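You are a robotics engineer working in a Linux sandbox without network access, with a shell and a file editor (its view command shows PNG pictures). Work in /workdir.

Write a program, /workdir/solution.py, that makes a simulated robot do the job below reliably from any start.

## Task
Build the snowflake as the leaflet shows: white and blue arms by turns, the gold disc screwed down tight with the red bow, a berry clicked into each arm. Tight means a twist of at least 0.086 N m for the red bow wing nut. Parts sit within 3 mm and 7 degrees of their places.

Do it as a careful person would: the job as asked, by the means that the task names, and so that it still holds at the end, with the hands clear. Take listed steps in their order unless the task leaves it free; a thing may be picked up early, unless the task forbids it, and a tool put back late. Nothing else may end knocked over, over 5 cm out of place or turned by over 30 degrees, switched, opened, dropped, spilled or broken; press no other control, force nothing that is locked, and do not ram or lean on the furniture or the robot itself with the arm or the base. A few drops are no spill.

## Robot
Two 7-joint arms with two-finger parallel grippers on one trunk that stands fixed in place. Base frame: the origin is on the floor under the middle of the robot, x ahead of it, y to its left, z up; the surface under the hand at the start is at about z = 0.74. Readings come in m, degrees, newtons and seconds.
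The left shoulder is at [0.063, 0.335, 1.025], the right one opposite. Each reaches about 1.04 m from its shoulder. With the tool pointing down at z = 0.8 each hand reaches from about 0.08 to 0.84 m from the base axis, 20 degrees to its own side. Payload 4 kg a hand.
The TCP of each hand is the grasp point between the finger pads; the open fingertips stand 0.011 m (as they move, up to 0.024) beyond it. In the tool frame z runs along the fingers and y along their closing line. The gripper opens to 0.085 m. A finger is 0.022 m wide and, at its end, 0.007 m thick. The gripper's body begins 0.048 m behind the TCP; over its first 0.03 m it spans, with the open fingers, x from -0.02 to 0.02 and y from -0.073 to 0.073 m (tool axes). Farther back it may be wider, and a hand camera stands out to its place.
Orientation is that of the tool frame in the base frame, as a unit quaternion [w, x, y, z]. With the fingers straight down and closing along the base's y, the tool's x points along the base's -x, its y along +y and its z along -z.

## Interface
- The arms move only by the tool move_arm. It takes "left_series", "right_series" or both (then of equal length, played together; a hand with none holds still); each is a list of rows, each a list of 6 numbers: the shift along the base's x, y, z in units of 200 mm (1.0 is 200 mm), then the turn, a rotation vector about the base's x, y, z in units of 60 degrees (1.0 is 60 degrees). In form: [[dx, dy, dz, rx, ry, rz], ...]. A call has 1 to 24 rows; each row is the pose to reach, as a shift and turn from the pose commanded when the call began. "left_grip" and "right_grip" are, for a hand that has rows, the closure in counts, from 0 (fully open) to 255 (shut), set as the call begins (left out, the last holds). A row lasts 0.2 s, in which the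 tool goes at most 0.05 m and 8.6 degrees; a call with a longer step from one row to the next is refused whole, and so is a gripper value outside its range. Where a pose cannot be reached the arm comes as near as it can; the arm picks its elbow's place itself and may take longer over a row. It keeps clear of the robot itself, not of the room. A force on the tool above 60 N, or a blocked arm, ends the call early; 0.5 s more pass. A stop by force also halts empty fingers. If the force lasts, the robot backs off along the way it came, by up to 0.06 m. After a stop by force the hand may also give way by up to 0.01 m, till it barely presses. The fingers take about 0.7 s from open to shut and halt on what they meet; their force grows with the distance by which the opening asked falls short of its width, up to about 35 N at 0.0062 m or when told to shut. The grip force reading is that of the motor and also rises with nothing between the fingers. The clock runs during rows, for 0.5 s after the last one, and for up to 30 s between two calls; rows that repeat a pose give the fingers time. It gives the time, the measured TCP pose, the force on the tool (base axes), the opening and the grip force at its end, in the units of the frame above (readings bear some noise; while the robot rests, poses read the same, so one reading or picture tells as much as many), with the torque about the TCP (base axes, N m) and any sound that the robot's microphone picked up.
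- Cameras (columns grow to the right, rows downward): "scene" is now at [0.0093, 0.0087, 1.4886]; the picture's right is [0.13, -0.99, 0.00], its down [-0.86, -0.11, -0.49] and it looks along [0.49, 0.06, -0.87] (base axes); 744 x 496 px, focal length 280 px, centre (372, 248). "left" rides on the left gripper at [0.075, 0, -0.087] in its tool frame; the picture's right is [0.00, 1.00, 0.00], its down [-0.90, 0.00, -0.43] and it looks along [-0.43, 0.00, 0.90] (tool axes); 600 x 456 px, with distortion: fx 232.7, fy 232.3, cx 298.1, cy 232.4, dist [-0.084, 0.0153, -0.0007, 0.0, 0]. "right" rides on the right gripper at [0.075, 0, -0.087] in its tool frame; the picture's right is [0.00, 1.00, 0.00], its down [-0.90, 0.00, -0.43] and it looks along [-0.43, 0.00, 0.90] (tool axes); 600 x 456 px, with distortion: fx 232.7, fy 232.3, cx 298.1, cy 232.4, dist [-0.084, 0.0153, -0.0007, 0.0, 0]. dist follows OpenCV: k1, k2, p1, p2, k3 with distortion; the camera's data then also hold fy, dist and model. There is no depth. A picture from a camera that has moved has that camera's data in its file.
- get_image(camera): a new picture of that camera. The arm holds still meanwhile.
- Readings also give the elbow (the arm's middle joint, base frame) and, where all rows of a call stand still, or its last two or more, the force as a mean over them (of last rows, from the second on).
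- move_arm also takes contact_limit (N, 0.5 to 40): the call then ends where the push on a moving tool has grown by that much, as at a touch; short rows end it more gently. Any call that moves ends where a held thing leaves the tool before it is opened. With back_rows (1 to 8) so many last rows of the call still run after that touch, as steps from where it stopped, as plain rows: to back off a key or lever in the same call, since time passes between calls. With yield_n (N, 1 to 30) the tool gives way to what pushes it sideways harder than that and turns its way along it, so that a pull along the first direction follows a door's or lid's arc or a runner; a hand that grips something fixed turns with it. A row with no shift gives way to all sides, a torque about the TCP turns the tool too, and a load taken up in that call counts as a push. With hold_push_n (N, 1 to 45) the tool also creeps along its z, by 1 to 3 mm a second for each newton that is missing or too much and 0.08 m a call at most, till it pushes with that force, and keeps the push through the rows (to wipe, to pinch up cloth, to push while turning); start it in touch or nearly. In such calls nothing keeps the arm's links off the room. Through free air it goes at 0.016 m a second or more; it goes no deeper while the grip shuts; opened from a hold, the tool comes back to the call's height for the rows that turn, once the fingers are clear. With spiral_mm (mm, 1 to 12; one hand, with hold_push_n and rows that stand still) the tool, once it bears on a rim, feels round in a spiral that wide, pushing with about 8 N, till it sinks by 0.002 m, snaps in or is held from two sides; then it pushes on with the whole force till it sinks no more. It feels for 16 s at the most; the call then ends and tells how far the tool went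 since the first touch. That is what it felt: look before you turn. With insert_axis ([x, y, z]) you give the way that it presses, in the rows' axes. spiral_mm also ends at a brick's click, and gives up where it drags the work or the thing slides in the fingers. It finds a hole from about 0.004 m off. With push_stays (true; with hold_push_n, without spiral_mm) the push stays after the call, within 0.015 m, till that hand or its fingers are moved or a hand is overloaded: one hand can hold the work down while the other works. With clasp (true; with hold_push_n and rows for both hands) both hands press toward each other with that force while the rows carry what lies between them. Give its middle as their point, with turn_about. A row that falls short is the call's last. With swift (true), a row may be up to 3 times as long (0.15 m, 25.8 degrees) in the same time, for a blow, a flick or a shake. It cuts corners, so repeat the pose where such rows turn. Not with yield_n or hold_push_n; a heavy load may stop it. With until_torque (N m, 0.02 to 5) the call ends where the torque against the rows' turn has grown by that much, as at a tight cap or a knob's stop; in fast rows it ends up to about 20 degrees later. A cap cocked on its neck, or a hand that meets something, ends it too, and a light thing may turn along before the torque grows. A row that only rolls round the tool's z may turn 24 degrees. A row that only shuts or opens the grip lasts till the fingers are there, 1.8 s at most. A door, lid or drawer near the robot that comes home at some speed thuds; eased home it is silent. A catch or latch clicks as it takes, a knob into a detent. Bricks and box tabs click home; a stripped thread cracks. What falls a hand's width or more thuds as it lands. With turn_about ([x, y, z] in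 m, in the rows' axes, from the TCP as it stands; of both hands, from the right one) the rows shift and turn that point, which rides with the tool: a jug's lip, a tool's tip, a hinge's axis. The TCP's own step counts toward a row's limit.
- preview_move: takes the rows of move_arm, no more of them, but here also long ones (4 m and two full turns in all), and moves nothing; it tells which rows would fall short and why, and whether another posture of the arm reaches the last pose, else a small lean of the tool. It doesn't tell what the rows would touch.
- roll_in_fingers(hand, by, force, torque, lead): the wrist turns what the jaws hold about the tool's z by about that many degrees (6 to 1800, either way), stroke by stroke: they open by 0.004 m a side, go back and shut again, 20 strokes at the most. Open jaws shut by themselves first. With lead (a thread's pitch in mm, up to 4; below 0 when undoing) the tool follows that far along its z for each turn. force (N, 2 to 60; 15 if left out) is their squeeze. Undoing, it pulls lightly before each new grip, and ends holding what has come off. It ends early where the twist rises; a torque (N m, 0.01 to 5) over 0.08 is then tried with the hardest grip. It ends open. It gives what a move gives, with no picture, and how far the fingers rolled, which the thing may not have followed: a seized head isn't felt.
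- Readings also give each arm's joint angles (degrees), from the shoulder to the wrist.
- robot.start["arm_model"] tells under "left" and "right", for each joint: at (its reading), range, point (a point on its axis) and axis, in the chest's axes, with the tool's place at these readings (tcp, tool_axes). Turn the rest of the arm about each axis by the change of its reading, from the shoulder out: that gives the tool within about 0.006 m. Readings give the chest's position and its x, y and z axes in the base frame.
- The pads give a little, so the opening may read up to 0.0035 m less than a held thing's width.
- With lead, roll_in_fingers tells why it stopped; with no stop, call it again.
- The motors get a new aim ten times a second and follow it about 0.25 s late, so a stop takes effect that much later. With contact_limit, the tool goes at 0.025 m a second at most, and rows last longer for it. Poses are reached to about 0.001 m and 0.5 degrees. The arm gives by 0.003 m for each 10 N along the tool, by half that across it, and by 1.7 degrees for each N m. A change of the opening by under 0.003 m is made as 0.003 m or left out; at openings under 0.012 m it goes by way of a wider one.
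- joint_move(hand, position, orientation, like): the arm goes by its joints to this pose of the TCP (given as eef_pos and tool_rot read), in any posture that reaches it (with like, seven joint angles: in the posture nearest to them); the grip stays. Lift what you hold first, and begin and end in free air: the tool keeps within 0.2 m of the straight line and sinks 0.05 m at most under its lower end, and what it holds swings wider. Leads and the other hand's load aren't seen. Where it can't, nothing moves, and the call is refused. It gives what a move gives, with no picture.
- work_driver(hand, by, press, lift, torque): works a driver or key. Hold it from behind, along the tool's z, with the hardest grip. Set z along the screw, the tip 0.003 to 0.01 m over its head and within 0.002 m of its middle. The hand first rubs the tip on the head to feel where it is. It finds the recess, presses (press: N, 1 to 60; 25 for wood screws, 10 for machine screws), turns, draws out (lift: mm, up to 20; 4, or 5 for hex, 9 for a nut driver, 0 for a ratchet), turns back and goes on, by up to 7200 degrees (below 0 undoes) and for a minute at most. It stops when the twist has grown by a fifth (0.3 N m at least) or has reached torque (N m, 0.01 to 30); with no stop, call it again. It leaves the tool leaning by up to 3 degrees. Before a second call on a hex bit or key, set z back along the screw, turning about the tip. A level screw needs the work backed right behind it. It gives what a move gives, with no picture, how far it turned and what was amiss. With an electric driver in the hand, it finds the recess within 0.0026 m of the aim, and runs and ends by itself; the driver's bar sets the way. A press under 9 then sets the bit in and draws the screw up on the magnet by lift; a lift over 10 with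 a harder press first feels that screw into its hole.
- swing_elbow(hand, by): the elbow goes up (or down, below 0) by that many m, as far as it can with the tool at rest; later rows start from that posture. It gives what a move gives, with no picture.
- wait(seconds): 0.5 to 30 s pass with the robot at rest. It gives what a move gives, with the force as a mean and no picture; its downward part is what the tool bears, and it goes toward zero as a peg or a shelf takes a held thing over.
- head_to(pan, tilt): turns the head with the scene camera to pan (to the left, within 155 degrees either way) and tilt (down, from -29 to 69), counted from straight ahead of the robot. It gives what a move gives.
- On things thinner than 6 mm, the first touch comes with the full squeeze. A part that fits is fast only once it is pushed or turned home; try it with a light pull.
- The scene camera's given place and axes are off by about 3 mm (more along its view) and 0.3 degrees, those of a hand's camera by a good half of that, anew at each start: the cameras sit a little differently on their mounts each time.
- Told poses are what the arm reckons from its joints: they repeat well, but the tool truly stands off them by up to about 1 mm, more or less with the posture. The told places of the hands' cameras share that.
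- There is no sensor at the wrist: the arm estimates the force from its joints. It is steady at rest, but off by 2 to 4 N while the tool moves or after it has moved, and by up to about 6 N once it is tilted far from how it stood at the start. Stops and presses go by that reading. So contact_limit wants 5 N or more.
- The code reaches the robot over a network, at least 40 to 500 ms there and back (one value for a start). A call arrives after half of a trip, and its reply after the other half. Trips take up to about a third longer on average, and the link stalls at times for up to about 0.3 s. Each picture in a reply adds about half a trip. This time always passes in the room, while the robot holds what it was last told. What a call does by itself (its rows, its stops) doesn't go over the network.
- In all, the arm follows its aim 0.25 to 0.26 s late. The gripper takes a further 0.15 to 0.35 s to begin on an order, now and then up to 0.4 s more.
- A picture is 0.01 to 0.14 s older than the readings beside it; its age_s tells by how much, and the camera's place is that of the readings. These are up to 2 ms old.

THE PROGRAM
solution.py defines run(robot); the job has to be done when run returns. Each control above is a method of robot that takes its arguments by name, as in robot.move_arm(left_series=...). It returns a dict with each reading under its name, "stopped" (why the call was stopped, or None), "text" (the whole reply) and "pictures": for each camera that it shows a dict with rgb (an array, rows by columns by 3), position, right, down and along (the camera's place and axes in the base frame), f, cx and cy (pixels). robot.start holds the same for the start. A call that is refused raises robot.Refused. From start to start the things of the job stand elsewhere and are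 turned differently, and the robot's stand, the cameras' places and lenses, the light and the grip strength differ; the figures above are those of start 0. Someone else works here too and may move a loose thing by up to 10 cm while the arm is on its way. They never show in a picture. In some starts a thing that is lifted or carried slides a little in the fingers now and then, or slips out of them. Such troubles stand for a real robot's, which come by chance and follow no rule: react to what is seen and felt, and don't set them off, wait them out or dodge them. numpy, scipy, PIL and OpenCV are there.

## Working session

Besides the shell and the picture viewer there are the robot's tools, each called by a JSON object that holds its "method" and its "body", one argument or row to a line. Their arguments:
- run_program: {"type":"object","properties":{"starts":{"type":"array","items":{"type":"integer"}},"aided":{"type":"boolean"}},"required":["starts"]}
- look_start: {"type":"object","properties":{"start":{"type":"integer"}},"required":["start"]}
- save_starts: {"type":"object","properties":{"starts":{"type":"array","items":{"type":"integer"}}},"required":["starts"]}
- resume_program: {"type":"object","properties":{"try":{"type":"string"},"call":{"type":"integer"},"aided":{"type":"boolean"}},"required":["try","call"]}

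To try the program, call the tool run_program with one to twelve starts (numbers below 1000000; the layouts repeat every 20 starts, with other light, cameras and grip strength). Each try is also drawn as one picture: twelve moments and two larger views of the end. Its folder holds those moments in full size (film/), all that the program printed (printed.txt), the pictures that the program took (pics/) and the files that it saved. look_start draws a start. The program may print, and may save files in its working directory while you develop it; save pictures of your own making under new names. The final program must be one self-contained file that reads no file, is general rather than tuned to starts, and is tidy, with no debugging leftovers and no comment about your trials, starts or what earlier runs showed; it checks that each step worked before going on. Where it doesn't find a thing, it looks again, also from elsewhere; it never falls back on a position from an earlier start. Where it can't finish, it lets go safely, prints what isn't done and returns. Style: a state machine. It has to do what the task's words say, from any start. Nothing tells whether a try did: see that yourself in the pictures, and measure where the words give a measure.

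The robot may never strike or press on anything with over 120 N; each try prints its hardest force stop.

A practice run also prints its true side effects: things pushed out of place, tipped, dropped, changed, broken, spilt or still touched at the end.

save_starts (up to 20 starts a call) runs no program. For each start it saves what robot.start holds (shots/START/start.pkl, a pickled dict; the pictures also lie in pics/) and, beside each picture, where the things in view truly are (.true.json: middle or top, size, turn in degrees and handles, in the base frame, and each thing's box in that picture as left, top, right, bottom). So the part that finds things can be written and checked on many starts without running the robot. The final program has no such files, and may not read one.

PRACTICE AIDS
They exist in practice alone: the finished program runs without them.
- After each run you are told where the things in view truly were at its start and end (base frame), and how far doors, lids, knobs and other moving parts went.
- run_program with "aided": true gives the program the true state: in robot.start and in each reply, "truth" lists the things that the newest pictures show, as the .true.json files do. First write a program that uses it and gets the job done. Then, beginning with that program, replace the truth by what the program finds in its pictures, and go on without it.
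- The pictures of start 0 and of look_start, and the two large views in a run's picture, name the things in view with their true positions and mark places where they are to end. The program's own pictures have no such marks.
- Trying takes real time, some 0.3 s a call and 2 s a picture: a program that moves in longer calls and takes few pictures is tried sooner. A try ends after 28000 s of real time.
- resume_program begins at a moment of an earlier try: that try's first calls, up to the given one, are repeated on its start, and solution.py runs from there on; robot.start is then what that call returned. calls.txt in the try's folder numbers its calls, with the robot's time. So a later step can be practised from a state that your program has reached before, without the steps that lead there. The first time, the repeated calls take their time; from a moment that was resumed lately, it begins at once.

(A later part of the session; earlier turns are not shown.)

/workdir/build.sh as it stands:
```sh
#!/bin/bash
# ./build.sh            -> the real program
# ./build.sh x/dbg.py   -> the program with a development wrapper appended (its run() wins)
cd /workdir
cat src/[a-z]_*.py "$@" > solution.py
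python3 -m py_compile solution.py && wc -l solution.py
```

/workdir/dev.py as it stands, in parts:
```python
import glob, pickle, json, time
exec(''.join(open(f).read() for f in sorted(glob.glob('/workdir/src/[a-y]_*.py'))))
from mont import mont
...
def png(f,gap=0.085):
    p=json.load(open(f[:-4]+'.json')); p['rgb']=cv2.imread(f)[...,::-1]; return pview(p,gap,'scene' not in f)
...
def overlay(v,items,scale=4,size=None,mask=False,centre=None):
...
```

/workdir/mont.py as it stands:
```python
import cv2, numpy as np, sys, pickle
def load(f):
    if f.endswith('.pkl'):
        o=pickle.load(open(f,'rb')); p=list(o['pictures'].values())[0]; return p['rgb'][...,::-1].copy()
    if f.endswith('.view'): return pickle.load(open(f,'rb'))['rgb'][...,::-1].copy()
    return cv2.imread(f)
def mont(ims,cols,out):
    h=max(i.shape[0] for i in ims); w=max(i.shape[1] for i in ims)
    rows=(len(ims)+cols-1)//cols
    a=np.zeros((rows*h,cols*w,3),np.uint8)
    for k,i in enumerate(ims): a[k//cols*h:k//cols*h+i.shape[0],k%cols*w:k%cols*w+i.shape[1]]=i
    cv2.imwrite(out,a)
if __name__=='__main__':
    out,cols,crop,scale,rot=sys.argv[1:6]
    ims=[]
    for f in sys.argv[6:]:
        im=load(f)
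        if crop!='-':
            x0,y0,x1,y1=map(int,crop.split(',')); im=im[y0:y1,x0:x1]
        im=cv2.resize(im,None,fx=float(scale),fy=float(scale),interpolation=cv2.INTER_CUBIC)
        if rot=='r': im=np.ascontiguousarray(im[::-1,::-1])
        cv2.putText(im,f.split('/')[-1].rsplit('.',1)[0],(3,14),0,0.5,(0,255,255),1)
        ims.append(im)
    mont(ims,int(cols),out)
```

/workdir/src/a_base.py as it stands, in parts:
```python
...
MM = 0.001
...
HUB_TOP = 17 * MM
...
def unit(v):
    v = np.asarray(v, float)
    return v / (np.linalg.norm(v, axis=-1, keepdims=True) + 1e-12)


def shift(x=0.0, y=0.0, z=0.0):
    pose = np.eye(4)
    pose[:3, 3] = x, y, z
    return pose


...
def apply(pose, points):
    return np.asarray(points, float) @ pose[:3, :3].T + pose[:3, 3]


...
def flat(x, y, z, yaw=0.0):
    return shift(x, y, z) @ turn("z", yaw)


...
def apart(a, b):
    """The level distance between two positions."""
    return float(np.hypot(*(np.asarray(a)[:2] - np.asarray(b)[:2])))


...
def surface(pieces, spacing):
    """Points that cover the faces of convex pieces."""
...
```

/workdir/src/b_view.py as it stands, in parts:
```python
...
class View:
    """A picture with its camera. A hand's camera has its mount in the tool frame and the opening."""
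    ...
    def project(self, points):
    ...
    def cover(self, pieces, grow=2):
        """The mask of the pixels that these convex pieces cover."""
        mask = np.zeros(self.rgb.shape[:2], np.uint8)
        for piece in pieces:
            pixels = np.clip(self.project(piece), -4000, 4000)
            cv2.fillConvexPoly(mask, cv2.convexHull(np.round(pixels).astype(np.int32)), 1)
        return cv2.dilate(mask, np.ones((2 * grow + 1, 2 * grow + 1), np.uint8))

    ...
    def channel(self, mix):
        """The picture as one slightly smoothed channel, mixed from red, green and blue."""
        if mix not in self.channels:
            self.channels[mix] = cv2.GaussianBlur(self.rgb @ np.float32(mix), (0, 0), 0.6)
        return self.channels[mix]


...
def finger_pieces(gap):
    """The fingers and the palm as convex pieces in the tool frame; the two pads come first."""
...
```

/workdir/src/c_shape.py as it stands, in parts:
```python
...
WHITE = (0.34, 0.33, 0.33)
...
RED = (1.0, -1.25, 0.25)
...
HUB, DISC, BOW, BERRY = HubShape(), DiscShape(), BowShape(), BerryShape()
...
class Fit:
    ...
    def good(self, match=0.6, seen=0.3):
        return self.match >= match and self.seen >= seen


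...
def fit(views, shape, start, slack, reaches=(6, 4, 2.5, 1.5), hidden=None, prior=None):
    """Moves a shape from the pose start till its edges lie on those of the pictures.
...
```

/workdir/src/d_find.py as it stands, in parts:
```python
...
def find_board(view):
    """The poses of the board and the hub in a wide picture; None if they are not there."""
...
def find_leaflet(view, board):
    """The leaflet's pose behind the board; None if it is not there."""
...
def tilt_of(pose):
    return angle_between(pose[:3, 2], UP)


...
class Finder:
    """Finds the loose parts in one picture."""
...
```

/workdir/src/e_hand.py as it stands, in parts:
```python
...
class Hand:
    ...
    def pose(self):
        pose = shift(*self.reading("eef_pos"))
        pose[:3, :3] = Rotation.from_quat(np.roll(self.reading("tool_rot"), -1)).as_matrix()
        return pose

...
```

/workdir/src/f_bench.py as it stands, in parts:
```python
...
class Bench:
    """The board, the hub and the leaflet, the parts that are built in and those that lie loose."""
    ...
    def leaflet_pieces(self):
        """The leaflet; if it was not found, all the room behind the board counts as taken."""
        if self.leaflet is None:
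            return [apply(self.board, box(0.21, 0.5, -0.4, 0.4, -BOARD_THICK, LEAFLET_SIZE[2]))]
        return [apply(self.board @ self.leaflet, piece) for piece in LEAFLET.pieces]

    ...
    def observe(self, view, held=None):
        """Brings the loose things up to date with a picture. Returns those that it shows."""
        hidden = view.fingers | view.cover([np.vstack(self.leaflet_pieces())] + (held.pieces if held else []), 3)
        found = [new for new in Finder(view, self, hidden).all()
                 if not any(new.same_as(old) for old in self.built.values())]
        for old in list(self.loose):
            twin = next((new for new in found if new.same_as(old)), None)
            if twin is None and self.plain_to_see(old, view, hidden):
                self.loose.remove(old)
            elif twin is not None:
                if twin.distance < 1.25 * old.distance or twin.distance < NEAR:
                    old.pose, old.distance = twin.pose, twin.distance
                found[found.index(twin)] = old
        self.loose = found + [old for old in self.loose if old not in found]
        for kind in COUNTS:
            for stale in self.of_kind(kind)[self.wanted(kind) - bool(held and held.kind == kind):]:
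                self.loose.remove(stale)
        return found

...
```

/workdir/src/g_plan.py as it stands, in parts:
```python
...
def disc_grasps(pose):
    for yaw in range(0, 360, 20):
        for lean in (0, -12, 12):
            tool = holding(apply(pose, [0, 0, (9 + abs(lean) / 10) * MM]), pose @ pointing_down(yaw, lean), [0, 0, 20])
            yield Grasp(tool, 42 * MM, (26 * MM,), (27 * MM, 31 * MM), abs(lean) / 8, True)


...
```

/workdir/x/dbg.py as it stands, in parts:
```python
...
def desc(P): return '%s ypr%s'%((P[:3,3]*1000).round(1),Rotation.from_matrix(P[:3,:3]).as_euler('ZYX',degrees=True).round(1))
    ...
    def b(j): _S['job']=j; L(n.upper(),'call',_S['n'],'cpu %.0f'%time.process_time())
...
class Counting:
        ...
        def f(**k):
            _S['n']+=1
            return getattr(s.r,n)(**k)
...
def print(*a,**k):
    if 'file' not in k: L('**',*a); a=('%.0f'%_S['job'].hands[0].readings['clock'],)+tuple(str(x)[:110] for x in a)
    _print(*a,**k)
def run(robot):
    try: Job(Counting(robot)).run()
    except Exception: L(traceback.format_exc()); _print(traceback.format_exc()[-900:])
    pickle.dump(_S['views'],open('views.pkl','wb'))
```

{"method": "run_program", "body": {
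  "starts": [27]
}}

```text
start 27: the program ran to its end; ended at 618 s after 414 calls; force stops 0; side effects: none; picture: runs/021_start27/film.png
truly, at the start (base frame, m): white snowflake arm middle [0.53, 0.337, 0.754], turned -170.0 degrees; blue snowflake arm middle [0.493, 0.197, 0.758], turned 115.0 degrees; white snowflake arm middle [0.46, 0.115, 0.758], turned -90.0 degrees; blue snowflake arm middle [0.475, -0.184, 0.758], turned 105.0 degrees; white snowflake arm middle [0.459, -0.285, 0.758], turned -90.0 degrees; blue snowflake arm middle [0.51, -0.388, 0.758], turned 8.0 degrees; gold cover disc middle [0.58, -0.24, 0.756], turned -90.0 degrees; red berry peg middle [0.389, 0.149, 0.757], turned 171.0 degrees; red berry peg middle [0.649, 0.252, 0.746], turned 152.0 degrees; red berry peg middle [0.619, 0.223, 0.757], turned 151.0 degrees; red berry peg middle [0.669, 0.182, 0.746], turned -60.0 degrees; red berry peg middle [0.62, 0.175, 0.757], turned -90.0 degrees; red berry peg middle [0.578, 0.125, 0.765], turned -90.0 degrees; red bow wing nut middle [0.395, -0.362, 0.756], turned -5.0 degrees; snowflake hub middle [0.478, -0.05, 0.769], turned -90.0 degrees; snowflake work board middle [0.488, -0.05, 0.751], turned -90.0 degrees
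truly, at the end (base frame, m): white snowflake arm middle [0.442, 0.013, 0.758], turned 30.0 degrees; blue snowflake arm middle [0.514, -0.112, 0.758], turned -150.0 degrees; white snowflake arm middle [0.55, -0.05, 0.758], turned -91.0 degrees; blue snowflake arm middle [0.406, -0.05, 0.758], turned 91.0 degrees; white snowflake arm middle [0.443, -0.112, 0.758], turned 150.0 degrees; blue snowflake arm middle [0.515, 0.012, 0.758], turned -31.0 degrees; gold cover disc middle [0.581, -0.244, 0.756], turned -90.0 degrees; red berry peg middle [0.389, 0.149, 0.757], turned 171.0 degrees; red berry peg middle [0.649, 0.252, 0.746], turned 152.0 degrees; red berry peg middle [0.619, 0.223, 0.757], turned 151.0 degrees; red berry peg middle [0.669, 0.182, 0.746], turned -60.0 degrees; red berry peg middle [0.62, 0.175, 0.757], turned -90.0 degrees; red berry peg middle [0.578, 0.125, 0.765], turned -90.0 degrees; red bow wing nut middle [0.395, -0.362, 0.756], turned -5.0 degrees
167 approach: the blue arm is no longer where it was
244 approach: the gold disc is no longer where it was
261 pick: the fingers did not close on the gold disc
267 approach: the gold disc is no longer where it was
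284 pick: the fingers did not close on the gold disc
290 approach: the gold disc is no longer where it was
308 pick: the fingers did not close on the gold disc
314 approach: the gold disc is no longer where it was
331 pick: the fingers did not close on the gold disc
337 approach: the gold disc is no longer where it was
354 pick: the fingers did not close on the gold disc
360 approach: the gold disc is no longer where it was
370 approach: the gold disc is no longer where it was
387 pick: the fingers did not close on the gold disc
393 approach: the gold disc is no longer where it was
403 approach: the gold disc is no longer where it was
412 approach: the gold disc is no longer where it was
420 approach: the gold disc is no longer where it was
429 approach: the gold disc is no longer where it was
438 approach: the gold disc is no longer where it was
447 approach: the gold disc is no longer where it was
455 approach: the gold disc is no longer where it was
464 approach: the gold disc is no longer where it was
473 approach: the gold disc is no longer where it was
482 approach: the gold disc is no longer where it was
491 approach: the gold disc is no longer where it was
500 approach: the gold disc is no longer where it was
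508 approach: the gold disc is no longer where it was
517 approach: the gold disc is no longer where it was
526 approach: the gold disc is no longer where it was
535 approach: the gold disc is no longer where it was
544 approach: the gold disc is no longer where it was
552 approach: the gold disc is no longer where it was
561 approach: the gold disc is no longer where it was
570 approach: the gold disc is no longer where it was
579 approach: the gold disc is no longer where it was
588 approach: the gold disc is no longer where it was
596 approach: the gold disc is no longer where it was
605 approach: the gold disc is no longer where it was
614 approach: the gold disc is no longer where it was
618 Not done: 1 x gold disc, 1 x red bow, 6 x berry, tightening the bow.
```

```bash
cd /workdir; ls runs/021_start27 | head -20; grep -v flew runs/021_start27/log.txt | sed -n 1,75p | cut -c1-260
```

```text
calls.txt
film
film.png
log.txt
pics
printed.txt
solution.py
views.pkl
   0.0 LOCATE call 0 cpu 1
  15.0 CALIBRATE call 6 cpu 3
  21.4   look 0 call 8 left [480.3 -49.5 830. ] ypr[-122.2    0.1 -179.9] gap 0.0853
  25.9   look 1 call 10 left [480.9 -51.  830.3] ypr[-42.6  -0.  179.9] gap 0.0853
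  30.4   look 2 call 12 left [482.5 -50.5 830.3] ypr[ 37.5  -0.2 179.9] gap 0.0853
  34.0   look 3 call 14 left [ 390.3   68.  1018.6] ypr[  0.1 -10.1 179.8] gap 0.0853
  34.0    saw whi[459, 115, 767]t0 whi[458, -283, 767]t0 whi[531, 336, 767]t9 blu[497, 197, 767]t0 blu[478, -182, 767]t0 blu[511, -387, 768]t1 dis[581, -240, 749]t0 ber[673, 186, 748]t90 ber[653, 246, 748]t72 ber[626, 220, 757]t73 ber[622, 180, 757]t90 ber[580
  38.4   look 4 call 16 left [ 481.1  278.  1019.1] ypr[  0.1 -10.1 179.9] gap 0.0853
  38.4    saw whi[459, 116, 767]t0 whi[532, 341, 761]t8 blu[496, 198, 767]t0 blu[478, -182, 767]t0 ber[671, 187, 748]t71 ber[652, 247, 748]t90 ber[625, 220, 757]t90 ber[621, 180, 757]t90 ber[579, 125, 770]t0 ber[395, 149, 757]t90 missing []
  46.3   look 5 call 19 right [479.3 -51.2 829.4] ypr[ -45.8   -0.1 -180. ] gap 0.0853
  50.7   look 6 call 21 right [479.7 -50.6 829.6] ypr[ 34.1  -0.2 179.6] gap 0.0853
  55.1   look 7 call 23 right [479.9 -50.4 829.9] ypr[ 114.1   -0.  -179.9] gap 0.0853
  60.3   look 8 call 25 right [ 388.8 -170.9 1019.3] ypr[  0.1 -10.3 179.7] gap 0.0853
  60.3    saw whi[459, -285, 767]t0 whi[460, 114, 767]t0 whi[513, -394, 762]t2 blu[479, -184, 767]t0 blu[496, 198, 767]t0 blu[511, -388, 771]t1 dis[581, -241, 749]t1 ber[671, 187, 748]t71 ber[652, 247, 748]t90 ber[625, 220, 757]t90 ber[621, 180, 757]t90 ber[58
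  64.7   look 9 call 27 right [ 478.1 -381.3 1018.5] ypr[  0.1 -10.3 179.7] gap 0.0853
  64.7    saw whi[459, -286, 767]t0 whi[460, 114, 767]t0 blu[512, -391, 768]t1 blu[479, -184, 767]t0 dis[581, -241, 749]t0 ber[396, 148, 757]t90 missing ['white', 'bow']
  64.7 CHOOSE call 27 cpu 13
  64.7 SEARCH call 27 cpu 13
  68.7   look 10 call 29 right [ 388.7 -171.  1018.7] ypr[  0.  -10.3 179.7] gap 0.0853
  68.7    saw whi[459, -285, 767]t0 whi[460, 114, 767]t1 blu[478, -183, 767]t0 blu[511, -388, 769]t0 blu[496, 198, 767]t0 dis[581, -240, 749]t1 ber[671, 187, 748]t71 ber[652, 247, 748]t90 ber[625, 220, 757]t90 ber[621, 180, 757]t90 ber[580, 124, 770]t0 bow[396
  73.0   look 11 call 31 right [ 478.6 -381.1 1018.5] ypr[  0.1 -10.2 179.7] gap 0.0853
  73.0    saw whi[459, -286, 767]t0 whi[460, 114, 767]t1 blu[512, -391, 767]t1 blu[479, -184, 767]t0 dis[581, -241, 749]t0 ber[396, 148, 757]t89 missing ['white', 'bow']
  80.4   look 12 call 34 left [ 389.6   67.  1018.5] ypr[   0.1  -10.2 -179.9] gap 0.0853
  80.4    saw whi[459, 115, 767]t0 whi[459, -286, 767]t0 whi[531, 337, 766]t9 blu[497, 197, 767]t0 blu[478, -182, 767]t0 blu[512, -391, 767]t1 dis[581, -241, 749]t0 ber[673, 186, 748]t90 ber[653, 246, 748]t72 ber[626, 220, 757]t73 ber[622, 180, 757]t90 ber[580
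  84.6   look 13 call 36 left [ 480.4  277.6 1018.9] ypr[   0.1  -10.2 -179.9] gap 0.0853
  84.6    saw whi[459, 116, 767]t0 whi[532, 340, 768]t10 blu[497, 198, 767]t0 blu[478, -182, 767]t0 ber[672, 187, 748]t72 ber[652, 246, 748]t73 ber[625, 220, 757]t91 ber[621, 180, 757]t90 ber[579, 125, 770]t0 ber[395, 148, 757]t89 missing []
  84.6 CHOOSE call 36 cpu 20
  84.6   plan white [532.1 339.6 767.9] ypr[-79.9  -9.6  -1. ] d0.36 left cost 1.1 g0.0 key ('arm', 2) tool [532.  340.6 773.8] ypr[ 100.1    9.6 -179. ] place [443.9  10.  767. ] ypr[119.9   0.    0. ]
  84.6 APPROACH call 36 cpu 20
  91.1   look 14 call 38 left [533.3 340.9 823.6] ypr[ 100.2    9.7 -178.9] gap 0.0571
  91.1    saw whi[531, 341, 763]t9 missing []
  91.1   plan white [530.6 341.4 763.1] ypr[-80.   -8.7  -1.7] d0.16 left cost 0.2 g0.0 key ('arm', 2) tool [530.6 342.4 769. ] ypr[ 100.     8.7 -178.3] place [443.9  10.  767. ] ypr[119.9   0.    0. ]
  91.1 PICK call 38 cpu 21
  96.8    sink 27.9 of 28.0 [-0.9 -0.2  3.9] None 
  96.8   look 15 call 42 left [532.1 341.7 768.9] ypr[ 100.2    8.8 -178.6] gap 0.0571
  98.0    grip 48.0 -> 48.4 0.3
  99.0    grip 45.0 -> 44.1 1.9
 100.3   look 16 call 46 left [531.4 341.6 819.2] ypr[ 100.2    8.8 -178.6] gap 0.0441
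 100.3    held [-0.1 -1.   7.7] ypr[-179.     0.8 -179.6] m 0.88 [0.9  0.62]
 100.3 PLACE call 46 cpu 21
 106.7   look 17 call 49 left [443.2   8.8 800.4] ypr[-59.9  -0.  179.8] gap 0.0441
 106.7    held [-0.  -1.   7.6] ypr[-179.1    0.5 -179.7] m 0.96 [0.97 0.75]
 106.7    seat ('arm', 2) [443.5  10.3 767. ] ypr[119.8   0.    0. ] m 0.99 seen 0.92
 107.6   look 18 call 51 left [443.1   9.6 794. ] ypr[-59.9  -0.  179.8] gap 0.0441
 107.6    held [ 0.4 -1.   6.9] ypr[-179.1    0.1 -179.6] m 0.93 [0.95 0.75]
 107.6    seat ('arm', 2) [443.3  10.4 767. ] ypr[119.8   0.    0. ] m 0.99 seen 0.92
 108.6   look 19 call 53 left [443.3  10.6 794.1] ypr[-59.8  -0.  179.8] gap 0.0441
 108.6    held [ 0.1 -1.   7.4] ypr[-179.     0.5 -179.6] m 0.96 [0.97 0.75]
 108.6    seat ('arm', 2) [443.7  10.3 767. ] ypr[119.8   0.    0. ] m 0.99 seen 0.93
 110.3    sink 19.4 of 19.5 [ 0.4 -1.7  1.6] None 
 111.6    grip 57.0 -> 56.8 0.0
 113.0   look 20 call 57 left [443.7   9.8 825. ] ypr[-59.8  -0.  179.8] gap 0.0568
 113.0    seat ('arm', 2) [443.9  10.  767. ] ypr[119.8   0.    0. ] m 0.95 seen 1.00
 113.0    seated ('arm', 2) [ 0.2 -0.5  0.3] ypr[-0.5  0.3 -0.1] m 0.90 seen 1.00
 113.0 CHOOSE call 57 cpu 22
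 113.0   plan white [459.  116.3 767.1] ypr[-0.4  0.2 -0.1] d0.40 left cost 1.6 g1.0 key ('arm', 0) tool [459.1 116.3 773.1] ypr[ -0.4   0.2 179.9] place [548.6 -51.  767. ] ypr[-0.2  0.   0. ]
 113.0 APPROACH call 57 cpu 22
 116.5   look 21 call 59 left [460.1 113.9 823.3] ypr[ -0.3   0.  179.8] gap 0.0568
 116.5    saw whi[459, 115, 767]t0 blu[496, 196, 767]t0 ber[578, 124, 770]t0 ber[396, 148, 757]t89 missing []
 116.5   plan white [458.7 114.5 767.2] ypr[-0.3 -0.1  0.4] d0.16 left cost 1.2 g1.0 key ('arm', 0) tool [458.7 114.5 773.2] ypr[  -0.3   -0.1 -179.6] place [548.6 -51.  767. ] ypr[-0.2  0.   0. ]
 116.5 PICK call 59 cpu 23
 122.3    sink 27.7 of 28.0 [-1.4  0.2  1.4] None 
 122.3   look 22 call 63 left [459.7 111.8 773.2] ypr[  -0.3   -0.5 -179.8] gap 0.0568
 123.6    grip 48.0 -> 48.1 0.1
 124.6    grip 45.0 -> 44.4 1.4
 125.9   look 23 call 67 left [459.5 111.9 823.2] ypr[  -0.3   -0.5 -179.8] gap 0.0444
 125.9    held [-0.8 -1.   7.5] ypr[  0.4  -0.8 179.8] m 0.95 [0.97 0.62]
 125.9 PLACE call 67 cpu 23
 128.5   look 24 call 69 left [549.6 -53.  801.3] ypr[  -0.3   -0.2 -180. ] gap 0.0444
 128.5    held [-0.6 -1.   7.2] ypr[  0.4  -0.6 179.7] m 0.67 [0.67 0.75]
 128.5    seat ('arm', 0) [549.2 -50.3 767. ] ypr[-0.1  0.   0. ] m 0.97 seen 0.21
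 129.4   look 25 call 71 left [549.6 -52.1 793.4] ypr[  -0.3   -0.2 -180. ] gap 0.0444
 129.4    held [-0.6 -1.   7.3] ypr[  0.3  -0.2 179.7] m 0.82 [0.83 0.69]
 129.4    seat ('arm', 0) [549.2 -50.3 767. ] ypr[-0.1  0.   0. ] m 1.00 seen 0.18
 131.1    sink 19.7 of 19.5 [-1.6 -0.2  3.1] None 
```

```bash
cd /workdir && grep -v flew runs/021_start27/log.txt | awk '$1>155 && $1<170 || $1>236 && $1<286' | cut -c1-260; ls runs/021_start27/pics | head -8
```

```text
 156.7   look 30 call 88 right [ 443.4 -111.5  800.5] ypr[-119.6    0.1 -179.9] gap 0.0441
 156.7    held [-0.8 -0.3  6.9] ypr[  0.2  -0.3 179.9] m 0.65 [0.63 0.94]
 156.7    seat ('arm', 4) [ 443.9 -110.6  767. ] ypr[-120.2    0.     0. ] m 0.90 seen 0.15
 157.6   look 31 call 90 right [ 443.9 -110.9  793.4] ypr[-119.6    0.1 -179.9] gap 0.0441
 157.6    held [-0.8 -0.3  6.9] ypr[  0.2  -0.2 179.5] m 0.75 [0.74 0.88]
 157.6    seat ('arm', 4) [ 443.9 -110.6  767. ] ypr[-120.2    0.     0. ] m 0.83 seen 0.10
 159.3    sink 19.7 of 19.5 [1.1 1.1 0.8] stopped in row 5 (right hand): the held thing left the tool; the commanded pose is now the measured one 
 160.4    grip 57.0 -> 56.8 0.1
 161.8   look 32 call 94 right [ 443.8 -111.   824. ] ypr[-119.6    0.1 -179.9] gap 0.0568
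 161.8    seat ('arm', 4) [ 444.2 -110.8  767. ] ypr[-120.1    0.     0. ] m 0.77 seen 0.61
 161.8    seated ('arm', 4) [0.7 0.6 0.6] ypr[ 0.  -0.9  0.3] m 0.84 seen 1.00
 161.8 CHOOSE call 94 cpu 26
 161.8   plan blue [ 478.3 -185.1  767.3] ypr[-164.9    0.3   -0.3] d0.18 right cost 0.7 g0.0 key ('arm', 3) tool [ 478.3 -185.1  773.3] ypr[  15.1   -0.3 -179.7] place [409.3 -50.1 767. ] ypr[179.9   0.    0. ]
 161.8 APPROACH call 94 cpu 26
 167.3   look 33 call 96 right [ 478.7 -185.7  822.9] ypr[  15.1   -0.4 -179.9] gap 0.0568
 167.3    saw blu[511, -390, 767]t0 dis[580, -241, 750]t1 missing ['blue']
 167.3 ** approach: the blue arm is no longer where it was
 167.3 RECOVER call 96 cpu 27
 168.9   look 34 call 98 right [ 478.9 -185.8  835.5] ypr[  15.1   -0.4 -179.9] gap 0.0568
 168.9    saw blu[511, -390, 767]t0 dis[580, -240, 750]t1 missing ['blue']
 168.9 CHOOSE call 98 cpu 27
 168.9 SEARCH call 98 cpu 27
 237.3    sink 19.8 of 19.5 [0.6 2.4 2.4] None 
 238.4    grip 57.0 -> 56.8 0.0
 239.8   look 55 call 158 right [515.9   9.3 824. ] ypr[  59.7   -0.  -179.6] gap 0.0568
 239.8    seat ('arm', 1) [514.3   9.9 767. ] ypr[59.6  0.   0. ] m 1.00 seen 0.42
 239.8    seated ('arm', 1) [ 0.9 -0.7  0.9] ypr[-0.7 -0.8  0.2] m 0.93 seen 1.00
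 239.8 CHOOSE call 158 cpu 34
 239.8   plan disc [ 579.8 -240.5  749.1] ypr[-0.  -0.2  0.6] d0.18 right cost 0.8 g0.0 key ('disc', 0) tool [ 579.7 -240.8  778.1] ypr[  60.    -0.6 -179.9] place [478.9 -50.5 767. ] ypr[0. 0. 0.]
 239.8 APPROACH call 158 cpu 34
 243.5   look 56 call 160 right [ 580.3 -241.2  828.3] ypr[  60.    -0.7 -179.8] gap 0.0415
 243.5    saw  missing []
 243.5 ** approach: the gold disc is no longer where it was
 243.5 RECOVER call 160 cpu 35
 244.8   look 57 call 162 right [ 580.2 -241.1  834.8] ypr[  60.    -0.7 -179.8] gap 0.0415
 244.8    saw  missing ['disc']
 244.8 CHOOSE call 162 cpu 35
 244.8 SEARCH call 162 cpu 35
 248.9   look 58 call 164 right [ 580.8 -241.2  889.7] ypr[ 10.2  -0.3 179.5] gap 0.0847
 248.9    saw dis[581, -240, 749]t1 bow[396, -363, 749]t0 missing []
 248.9 CHOOSE call 164 cpu 37
 248.9   plan disc [ 581.  -240.3  749.2] ypr[0.  0.6 0.2] d0.24 right cost 0.4 g0.0 key ('disc', 0) tool [ 581.3 -240.4  778.2] ypr[  20.     0.5 -179.6] place [478.9 -50.5 767. ] ypr[0. 0. 0.]
 248.9 APPROACH call 164 cpu 37
 253.1   look 59 call 166 right [ 581.9 -241.1  828. ] ypr[  20.1    0.3 -180. ] gap 0.042
 253.1    saw dis[581, -241, 749]t1 missing []
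 253.1   plan disc [ 580.8 -240.8  749.1] ypr[-0.   0.4 -0.6] d0.18 right cost 0.2 g0.0 key ('disc', 0) tool [ 581.  -240.5  778.1] ypr[ 20.    0.6 179.6] place [478.9 -50.5 767. ] ypr[0. 0. 0.]
 253.1 PICK call 166 cpu 38
 258.9    sink 28.5 of 28.0 [-0.4  0.5  0.5] None 
 258.9   look 60 call 170 right [ 582.3 -241.2  777.5] ypr[ 20.1   0.6 179.3] gap 0.042
 261.0    grip 26.0 -> 31.3 24.3
 261.0 ** pick: the fingers did not close on the gold disc
 261.0 RECOVER call 171 cpu 38
 262.1    grip 42.0 -> 42.3 0.1
 263.5   look 61 call 174 right [ 582.2 -241.3  834.9] ypr[ 20.1   0.5 179.2] gap 0.0423
 263.5    saw dis[581, -242, 749]t1 missing []
 263.5 CHOOSE call 174 cpu 39
 263.5   plan disc [ 581.3 -241.7  749.1] ypr[-0.   0.2 -0.5] d0.19 right cost 0.4 g0.0 key ('disc', 0) tool [ 581.4 -241.5  778.1] ypr[ 60.    0.5 179.9] place [478.9 -50.5 767. ] ypr[0. 0. 0.]
 263.5 APPROACH call 174 cpu 39
 267.1   look 62 call 176 right [ 581.8 -241.9  827.4] ypr[ 59.7   0.1 179.7] gap 0.0423
 267.1    saw  missing []
 267.1 ** approach: the gold disc is no longer where it was
 267.1 RECOVER call 176 cpu 39
 268.3   look 63 call 178 right [ 582.  -241.1  835.4] ypr[ 59.7   0.1 179.7] gap 0.0423
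 268.3    saw  missing ['disc']
 268.3 CHOOSE call 178 cpu 40
 268.3 SEARCH call 178 cpu 40
 272.4   look 64 call 180 right [ 581.9 -241.9  890.5] ypr[ 10.3  -0.3 180. ] gap 0.0853
 272.4    saw dis[581, -241, 749]t1 bow[396, -363, 749]t0 missing []
 272.4 CHOOSE call 180 cpu 41
 272.4   plan disc [ 580.8 -240.7  749.2] ypr[0.  0.7 0.2] d0.24 right cost 0.4 g0.0 key ('disc', 0) tool [ 581.2 -240.8  778.2] ypr[  20.     0.6 -179.6] place [478.9 -50.5 767. ] ypr[0. 0. 0.]
 272.4 APPROACH call 180 cpu 41
 276.6   look 65 call 182 right [ 581.8 -241.3  828.3] ypr[  19.8    0.3 -179.9] gap 0.0415
 276.6    saw dis[581, -242, 749]t1 missing []
 276.6   plan disc [ 581.2 -241.6  749.1] ypr[-0.   0.2 -0.5] d0.18 right cost 0.2 g0.0 key ('disc', 0) tool [ 581.3 -241.3  778.1] ypr[ 20.    0.4 179.6] place [478.9 -50.5 767. ] ypr[0. 0. 0.]
 276.6 PICK call 182 cpu 43
 282.4    sink 28.2 of 28.0 [ 0.3 -0.8  3. ] None 
 282.4   look 66 call 186 right [ 582.3 -241.2  778. ] ypr[ 20.1   0.2 179.6] gap 0.0415
 284.3    grip 26.0 -> 31.3 24.1
 284.3 ** pick: the fingers did not close on the gold disc
 284.3 RECOVER call 187 cpu 43
 285.4    grip 42.0 -> 42.3 0.0
000_left.json
000_left.png
000_right.json
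000_right.png
000_scene.json
000_scene.png
008_scene.json
008_scene.png
```

```bash
cd /workdir && cat >> dev.py <<'E'
def views(run):
    d=glob.glob(f'/workdir/runs/{run}*')[0]; ds=pickle.load(open(d+'/views.pkl','rb'))
    fs=[f for f in sorted(glob.glob(d+'/pics/*.png'),key=lambda f:int(f.split('/')[-1].split('_')[0])) if 'scene' not in f and '/000_' not in f]
    assert len(fs)==len(ds),(len(fs),len(ds))
    class Lazy:
        def __len__(s): return len(ds)
        def __getitem__(s,i):
            v=View.__new__(View); v.__dict__=dict(ds[i]); v.rgb=cv2.imread(fs[i])[...,::-1].astype(np.float32); v.channels={}; v.file=fs[i]
            v.fingers=v.cover([apply(v.tool,p) for p in finger_pieces(v.gap)]); return v
    return Lazy()
def show(ims,name='o.png',cols=3):
    ims=[(i.rgb[...,::-1].astype(np.uint8) if hasattr(i,'rgb') else i) for i in ims]
    H=max(i.shape[0] for i in ims); W=max(i.shape[1] for i in ims); rows=-(-len(ims)//cols)
    o=np.zeros((rows*H,min(cols,len(ims))*W,3),np.uint8)
    for k,i in enumerate(ims): o[k//cols*H:k//cols*H+i.shape[0],k%cols*W:k%cols*W+i.shape[1]]=i
    cv2.imwrite('/workdir/'+name,o)
E
ls runs/021_start27/pics | wc -l; ./py - <<'E'
from dev import *
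V=views('021_start27'); print(len(V))
show([V[33],V[56],V[60],V[9]],cols=2)
E
```

```text
350
171
```

View /workdir/o.png

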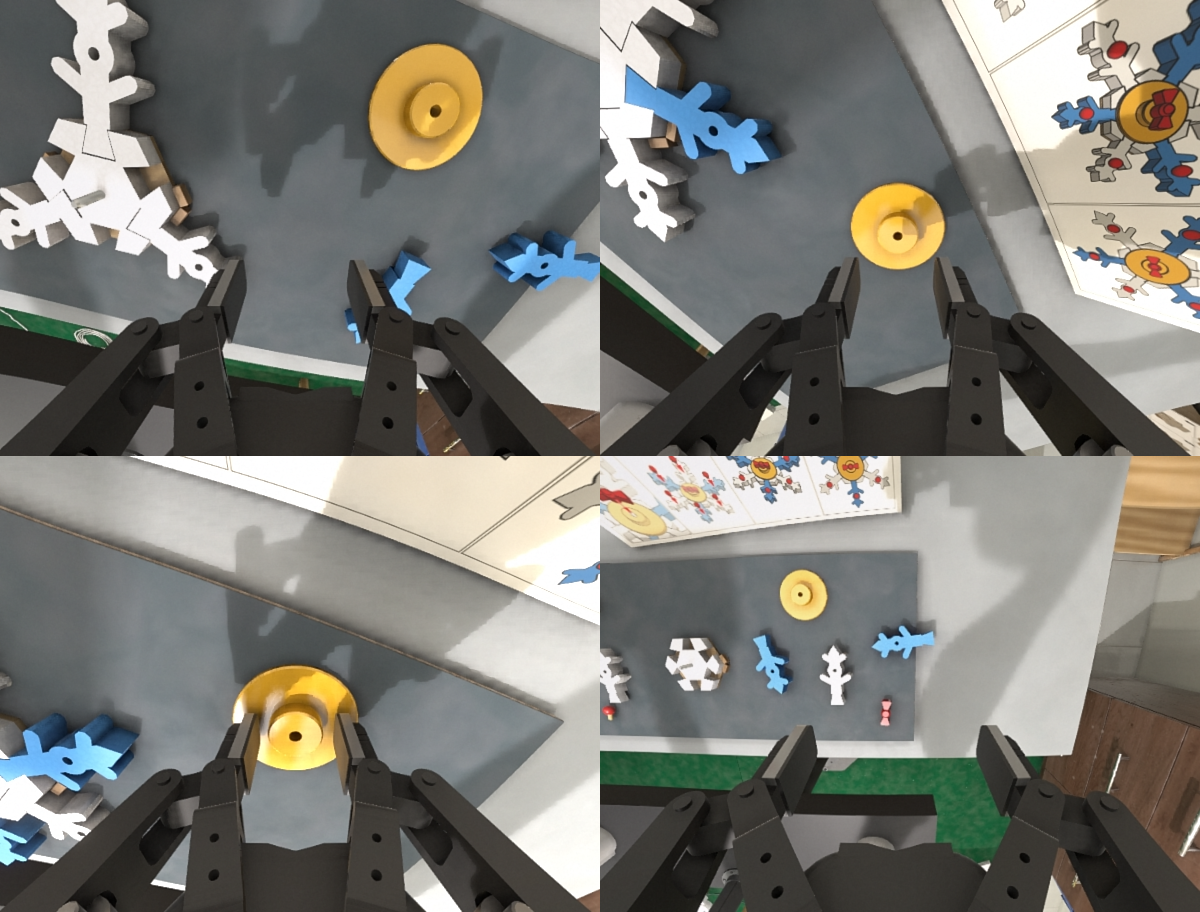

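```bash
cd /workdir && python3 - <<'E'
def sub(f,a,b):
    s=open(f).read(); assert a in s,(f,a); open(f,'w').write(s.replace(a,b,1))
sub('src/b_view.py','''            pixels = np.clip(self.project(piece), -4000, 4000)
            cv2.fillConvexPoly(mask, cv2.convexHull(np.round(pixels).astype(np.int32)), 1)
''','''            piece = piece[unit(piece - self.eye) @ self.axes[:, 2] > 0.15]
            if len(piece):
                cv2.fillConvexPoly(mask, cv2.convexHull(np.round(self.project(piece)).astype(np.int32)), 1)
''')
sub('src/f_bench.py','''        hidden = view.fingers | view.cover([np.vstack(self.leaflet_pieces())] + (held.pieces if held else []), 3)
''','''        leaflet = surface([np.vstack(self.leaflet_pieces())], 15 * MM)
        leaflet = leaflet[unit(leaflet - view.eye) @ view.axes[:, 2] > 0.4]
        hidden = view.fingers | view.cover([leaflet] + (held.pieces if held else []), 3)
''')
sub('src/g_plan.py','(27 * MM, 31 * MM)','(27 * MM, 33 * MM)')
sub('x/dbg.py',"    pickle.dump(_S['views']","    b=_S['job'].bench; pickle.dump((b.board,b.leaflet),open('bench.pkl','wb'))\n    pickle.dump(_S['views']")
E
cat >> dev.py <<'E'
def bench_of(run):
    d=glob.glob(f'/workdir/runs/{run}*')[0]
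    try: board,l=pickle.load(open(d+'/bench.pkl','rb')); l=None if l is None else board@l
    except FileNotFoundError:
        v=png(sorted(glob.glob(d+'/pics/*scene.png'))[1]); board,_=find_board(v); l=find_leaflet(v,board)
    return Bench(board,board@shift(z=HUB_TOP),l)
def seen(B,v): B.loose=[]; return ' '.join(f"{t.kind[:3]}{(t.position*1e3).round().astype(int).tolist()}t{tilt_of(t.pose):.0f}" for t in B.observe(v))
E
./py - <<'E'
from dev import *
V=views('021_start27'); B=bench_of('021_start27'); print(desc(B.board),desc(B.leaflet))
for i in (8,9,11,33,56,57,62): print(i,seen(B,V[i]))
v=V[9]; F=Finder(v,B,v.fingers)
red=v.channel(RED); mask=(red>22)&(red>.4*v.channel(WHITE))
ims=[]
for vv in (V[9],V[8],V[58]):
  for z in (.749,):
    f=fit([vv],BOW,flat(.395,-.362,z,85),(5,5,.4,.7,.7,8),reaches=(6,4,3,2,1.5)); print(desc(f.pose),f.match,f.seen); ims.append(overlay(vv,[(BOW,f.pose)],8,60))
print(v.rgb[250:262,283:290].astype(int).reshape(-1,3)[::7])
ims.append(cv2.resize((mask*255).astype(np.uint8)[225:285,255:315],None,fx=8,fy=8,interpolation=0)[...,None].repeat(3,2))
show(ims,cols=4)
E
```

```text
[479.7  -49.63 748.98] rv[ 0.23 -0.    0.06] [ 294.02 -118.43   -8.87] rv[ 4.66  0.01 -0.06]
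8 whi[459, -285, 767]t0 whi[460, 114, 767]t0 whi[513, -394, 762]t2 blu[479, -184, 767]t0 blu[511, -389, 770]t1 blu[497, 196, 767]t0 dis[581, -241, 749]t1 ber[673, 187, 748]t74 ber[654, 247, 748]t73 ber[626, 220, 757]t89 ber[622, 180, 757]t91 ber[580, 124, 770]t0 bow[396, -362, 749]t0 ber[396, 148, 757]t90
9 whi[459, -286, 767]t0 whi[460, 113, 767]t0 blu[512, -391, 768]t1 blu[479, -184, 767]t0 dis[581, -241, 749]t0 ber[395, 149, 757]t74
11 whi[459, -286, 767]t0 whi[460, 113, 767]t0 blu[512, -391, 767]t1 blu[479, -184, 767]t0 dis[581, -241, 749]t0 ber[397, 148, 757]t89
33 whi[549, -52, 767]t1 whi[445, 9, 767]t0 whi[445, -111, 766]t1 blu[510, -392, 765]t0 dis[580, -241, 750]t1
56 whi[445, -111, 767]t0 blu[515, -112, 768]t1 dis[581, -240, 749]t1
57 whi[446, -112, 767]t0 blu[515, -111, 768]t0 dis[580, -240, 749]t1
62 whi[446, -112, 767]t0 blu[515, -112, 768]t0 dis[581, -241, 749]t0
[ 395.33 -362.07  749.  ] rv[84.8  -0.02  0.  ] 0.16560509554140126 1.0
[ 396.41 -362.23  749.  ] rv[82.77  0.   -0.05] 0.24581005586592178 1.0
[ 398.65 -360.45  748.99] rv[95.23 -0.1   0.  ] 0.20121951219512196 1.0
[[205 158 158]
 [195 149 148]
 [171 116 114]
 [135  66  65]
 [113  30  29]
 [162  71  70]
 [228 137 135]
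 [252 163 161]
 [253 164 163]
 [244 158 157]
 [200 118 118]
 [190 116 116]]
```

View /workdir/o.png

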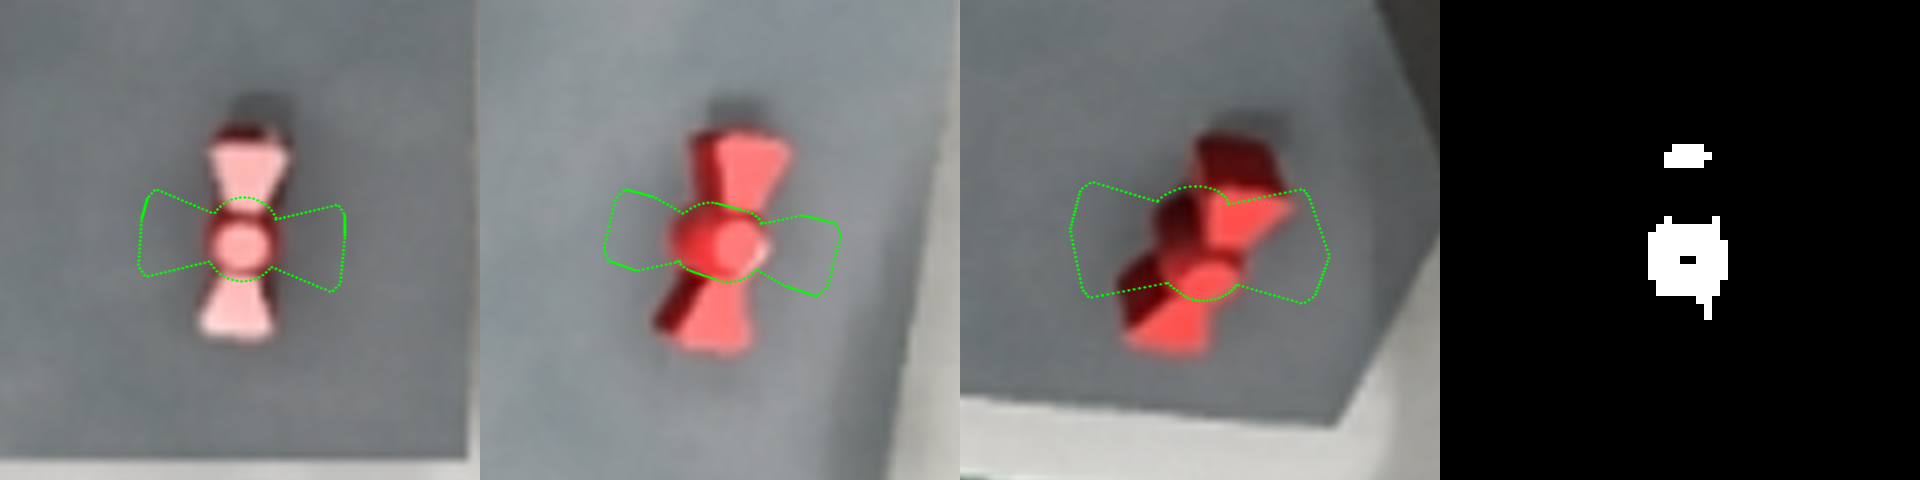

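```bash
cd /workdir && cat > sub.py <<'E'
def sub(f,a,b):
    f='/workdir/'+(f if '/' in f else [g for g in __import__('glob').glob('/workdir/src/'+f+'_*.py')][0][9:])
    s=open(f).read(); assert a in s,(f,a); open(f,'w').write(s.replace(a,b,1))
E
python3 - <<'E'
from sub import sub
sub('d','''        red = self.view.channel(RED)
        mask = (red > 22) & (red > 0.4 * self.view.channel(WHITE)) & (self.hidden == 0)
''','''        red, glare = self.view.channel(RED), self.view.channel(PINK)
        mask = (red > 22) & ((red > 0.4 * self.view.channel(WHITE)) | (glare > 12)) & (self.hidden == 0)
''')
sub('c','WOOD =','PINK = (0.4, -1.4, 1.0)\nWOOD =')
sub('d','''                    if arm.good(0.55, 0.6):
                        found.append((kind, arm.pose))
        return found
''','''                    if arm.good(0.55, 0.6):
                        found.append((arm.match, kind, arm.pose))
        return [(kind, pose) for match, kind, pose in found
                if not any(better > match and apart(pose[:3, 3], other[:3, 3]) < 22 * MM for better, _, other in found)]
''')
E
./py - <<'E'
from dev import *
V=views('021_start27'); B=bench_of('021_start27')
for i in (8,9,11): print(i,seen(B,V[i]))
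E
./build.sh x/dbg.py
```

```text
8 whi[459, -285, 767]t0 whi[460, 114, 767]t0 whi[513, -394, 762]t2 blu[479, -184, 767]t0 blu[497, 196, 767]t0 dis[581, -241, 749]t1 ber[673, 187, 748]t74 ber[654, 247, 748]t73 ber[626, 221, 757]t91 ber[622, 180, 757]t91 ber[580, 124, 770]t0 bow[396, -362, 749]t0 ber[396, 148, 757]t90
9 whi[459, -286, 767]t0 whi[460, 113, 767]t0 blu[512, -391, 768]t1 blu[479, -184, 767]t0 dis[581, -241, 749]t0 bow[398, -356, 756]t90 ber[395, 149, 757]t74
11 whi[459, -286, 767]t0 whi[460, 113, 767]t0 blu[512, -391, 767]t1 blu[479, -184, 767]t0 dis[581, -241, 749]t0 bow[396, -362, 749]t0 ber[397, 148, 757]t90
2005 solution.py
```

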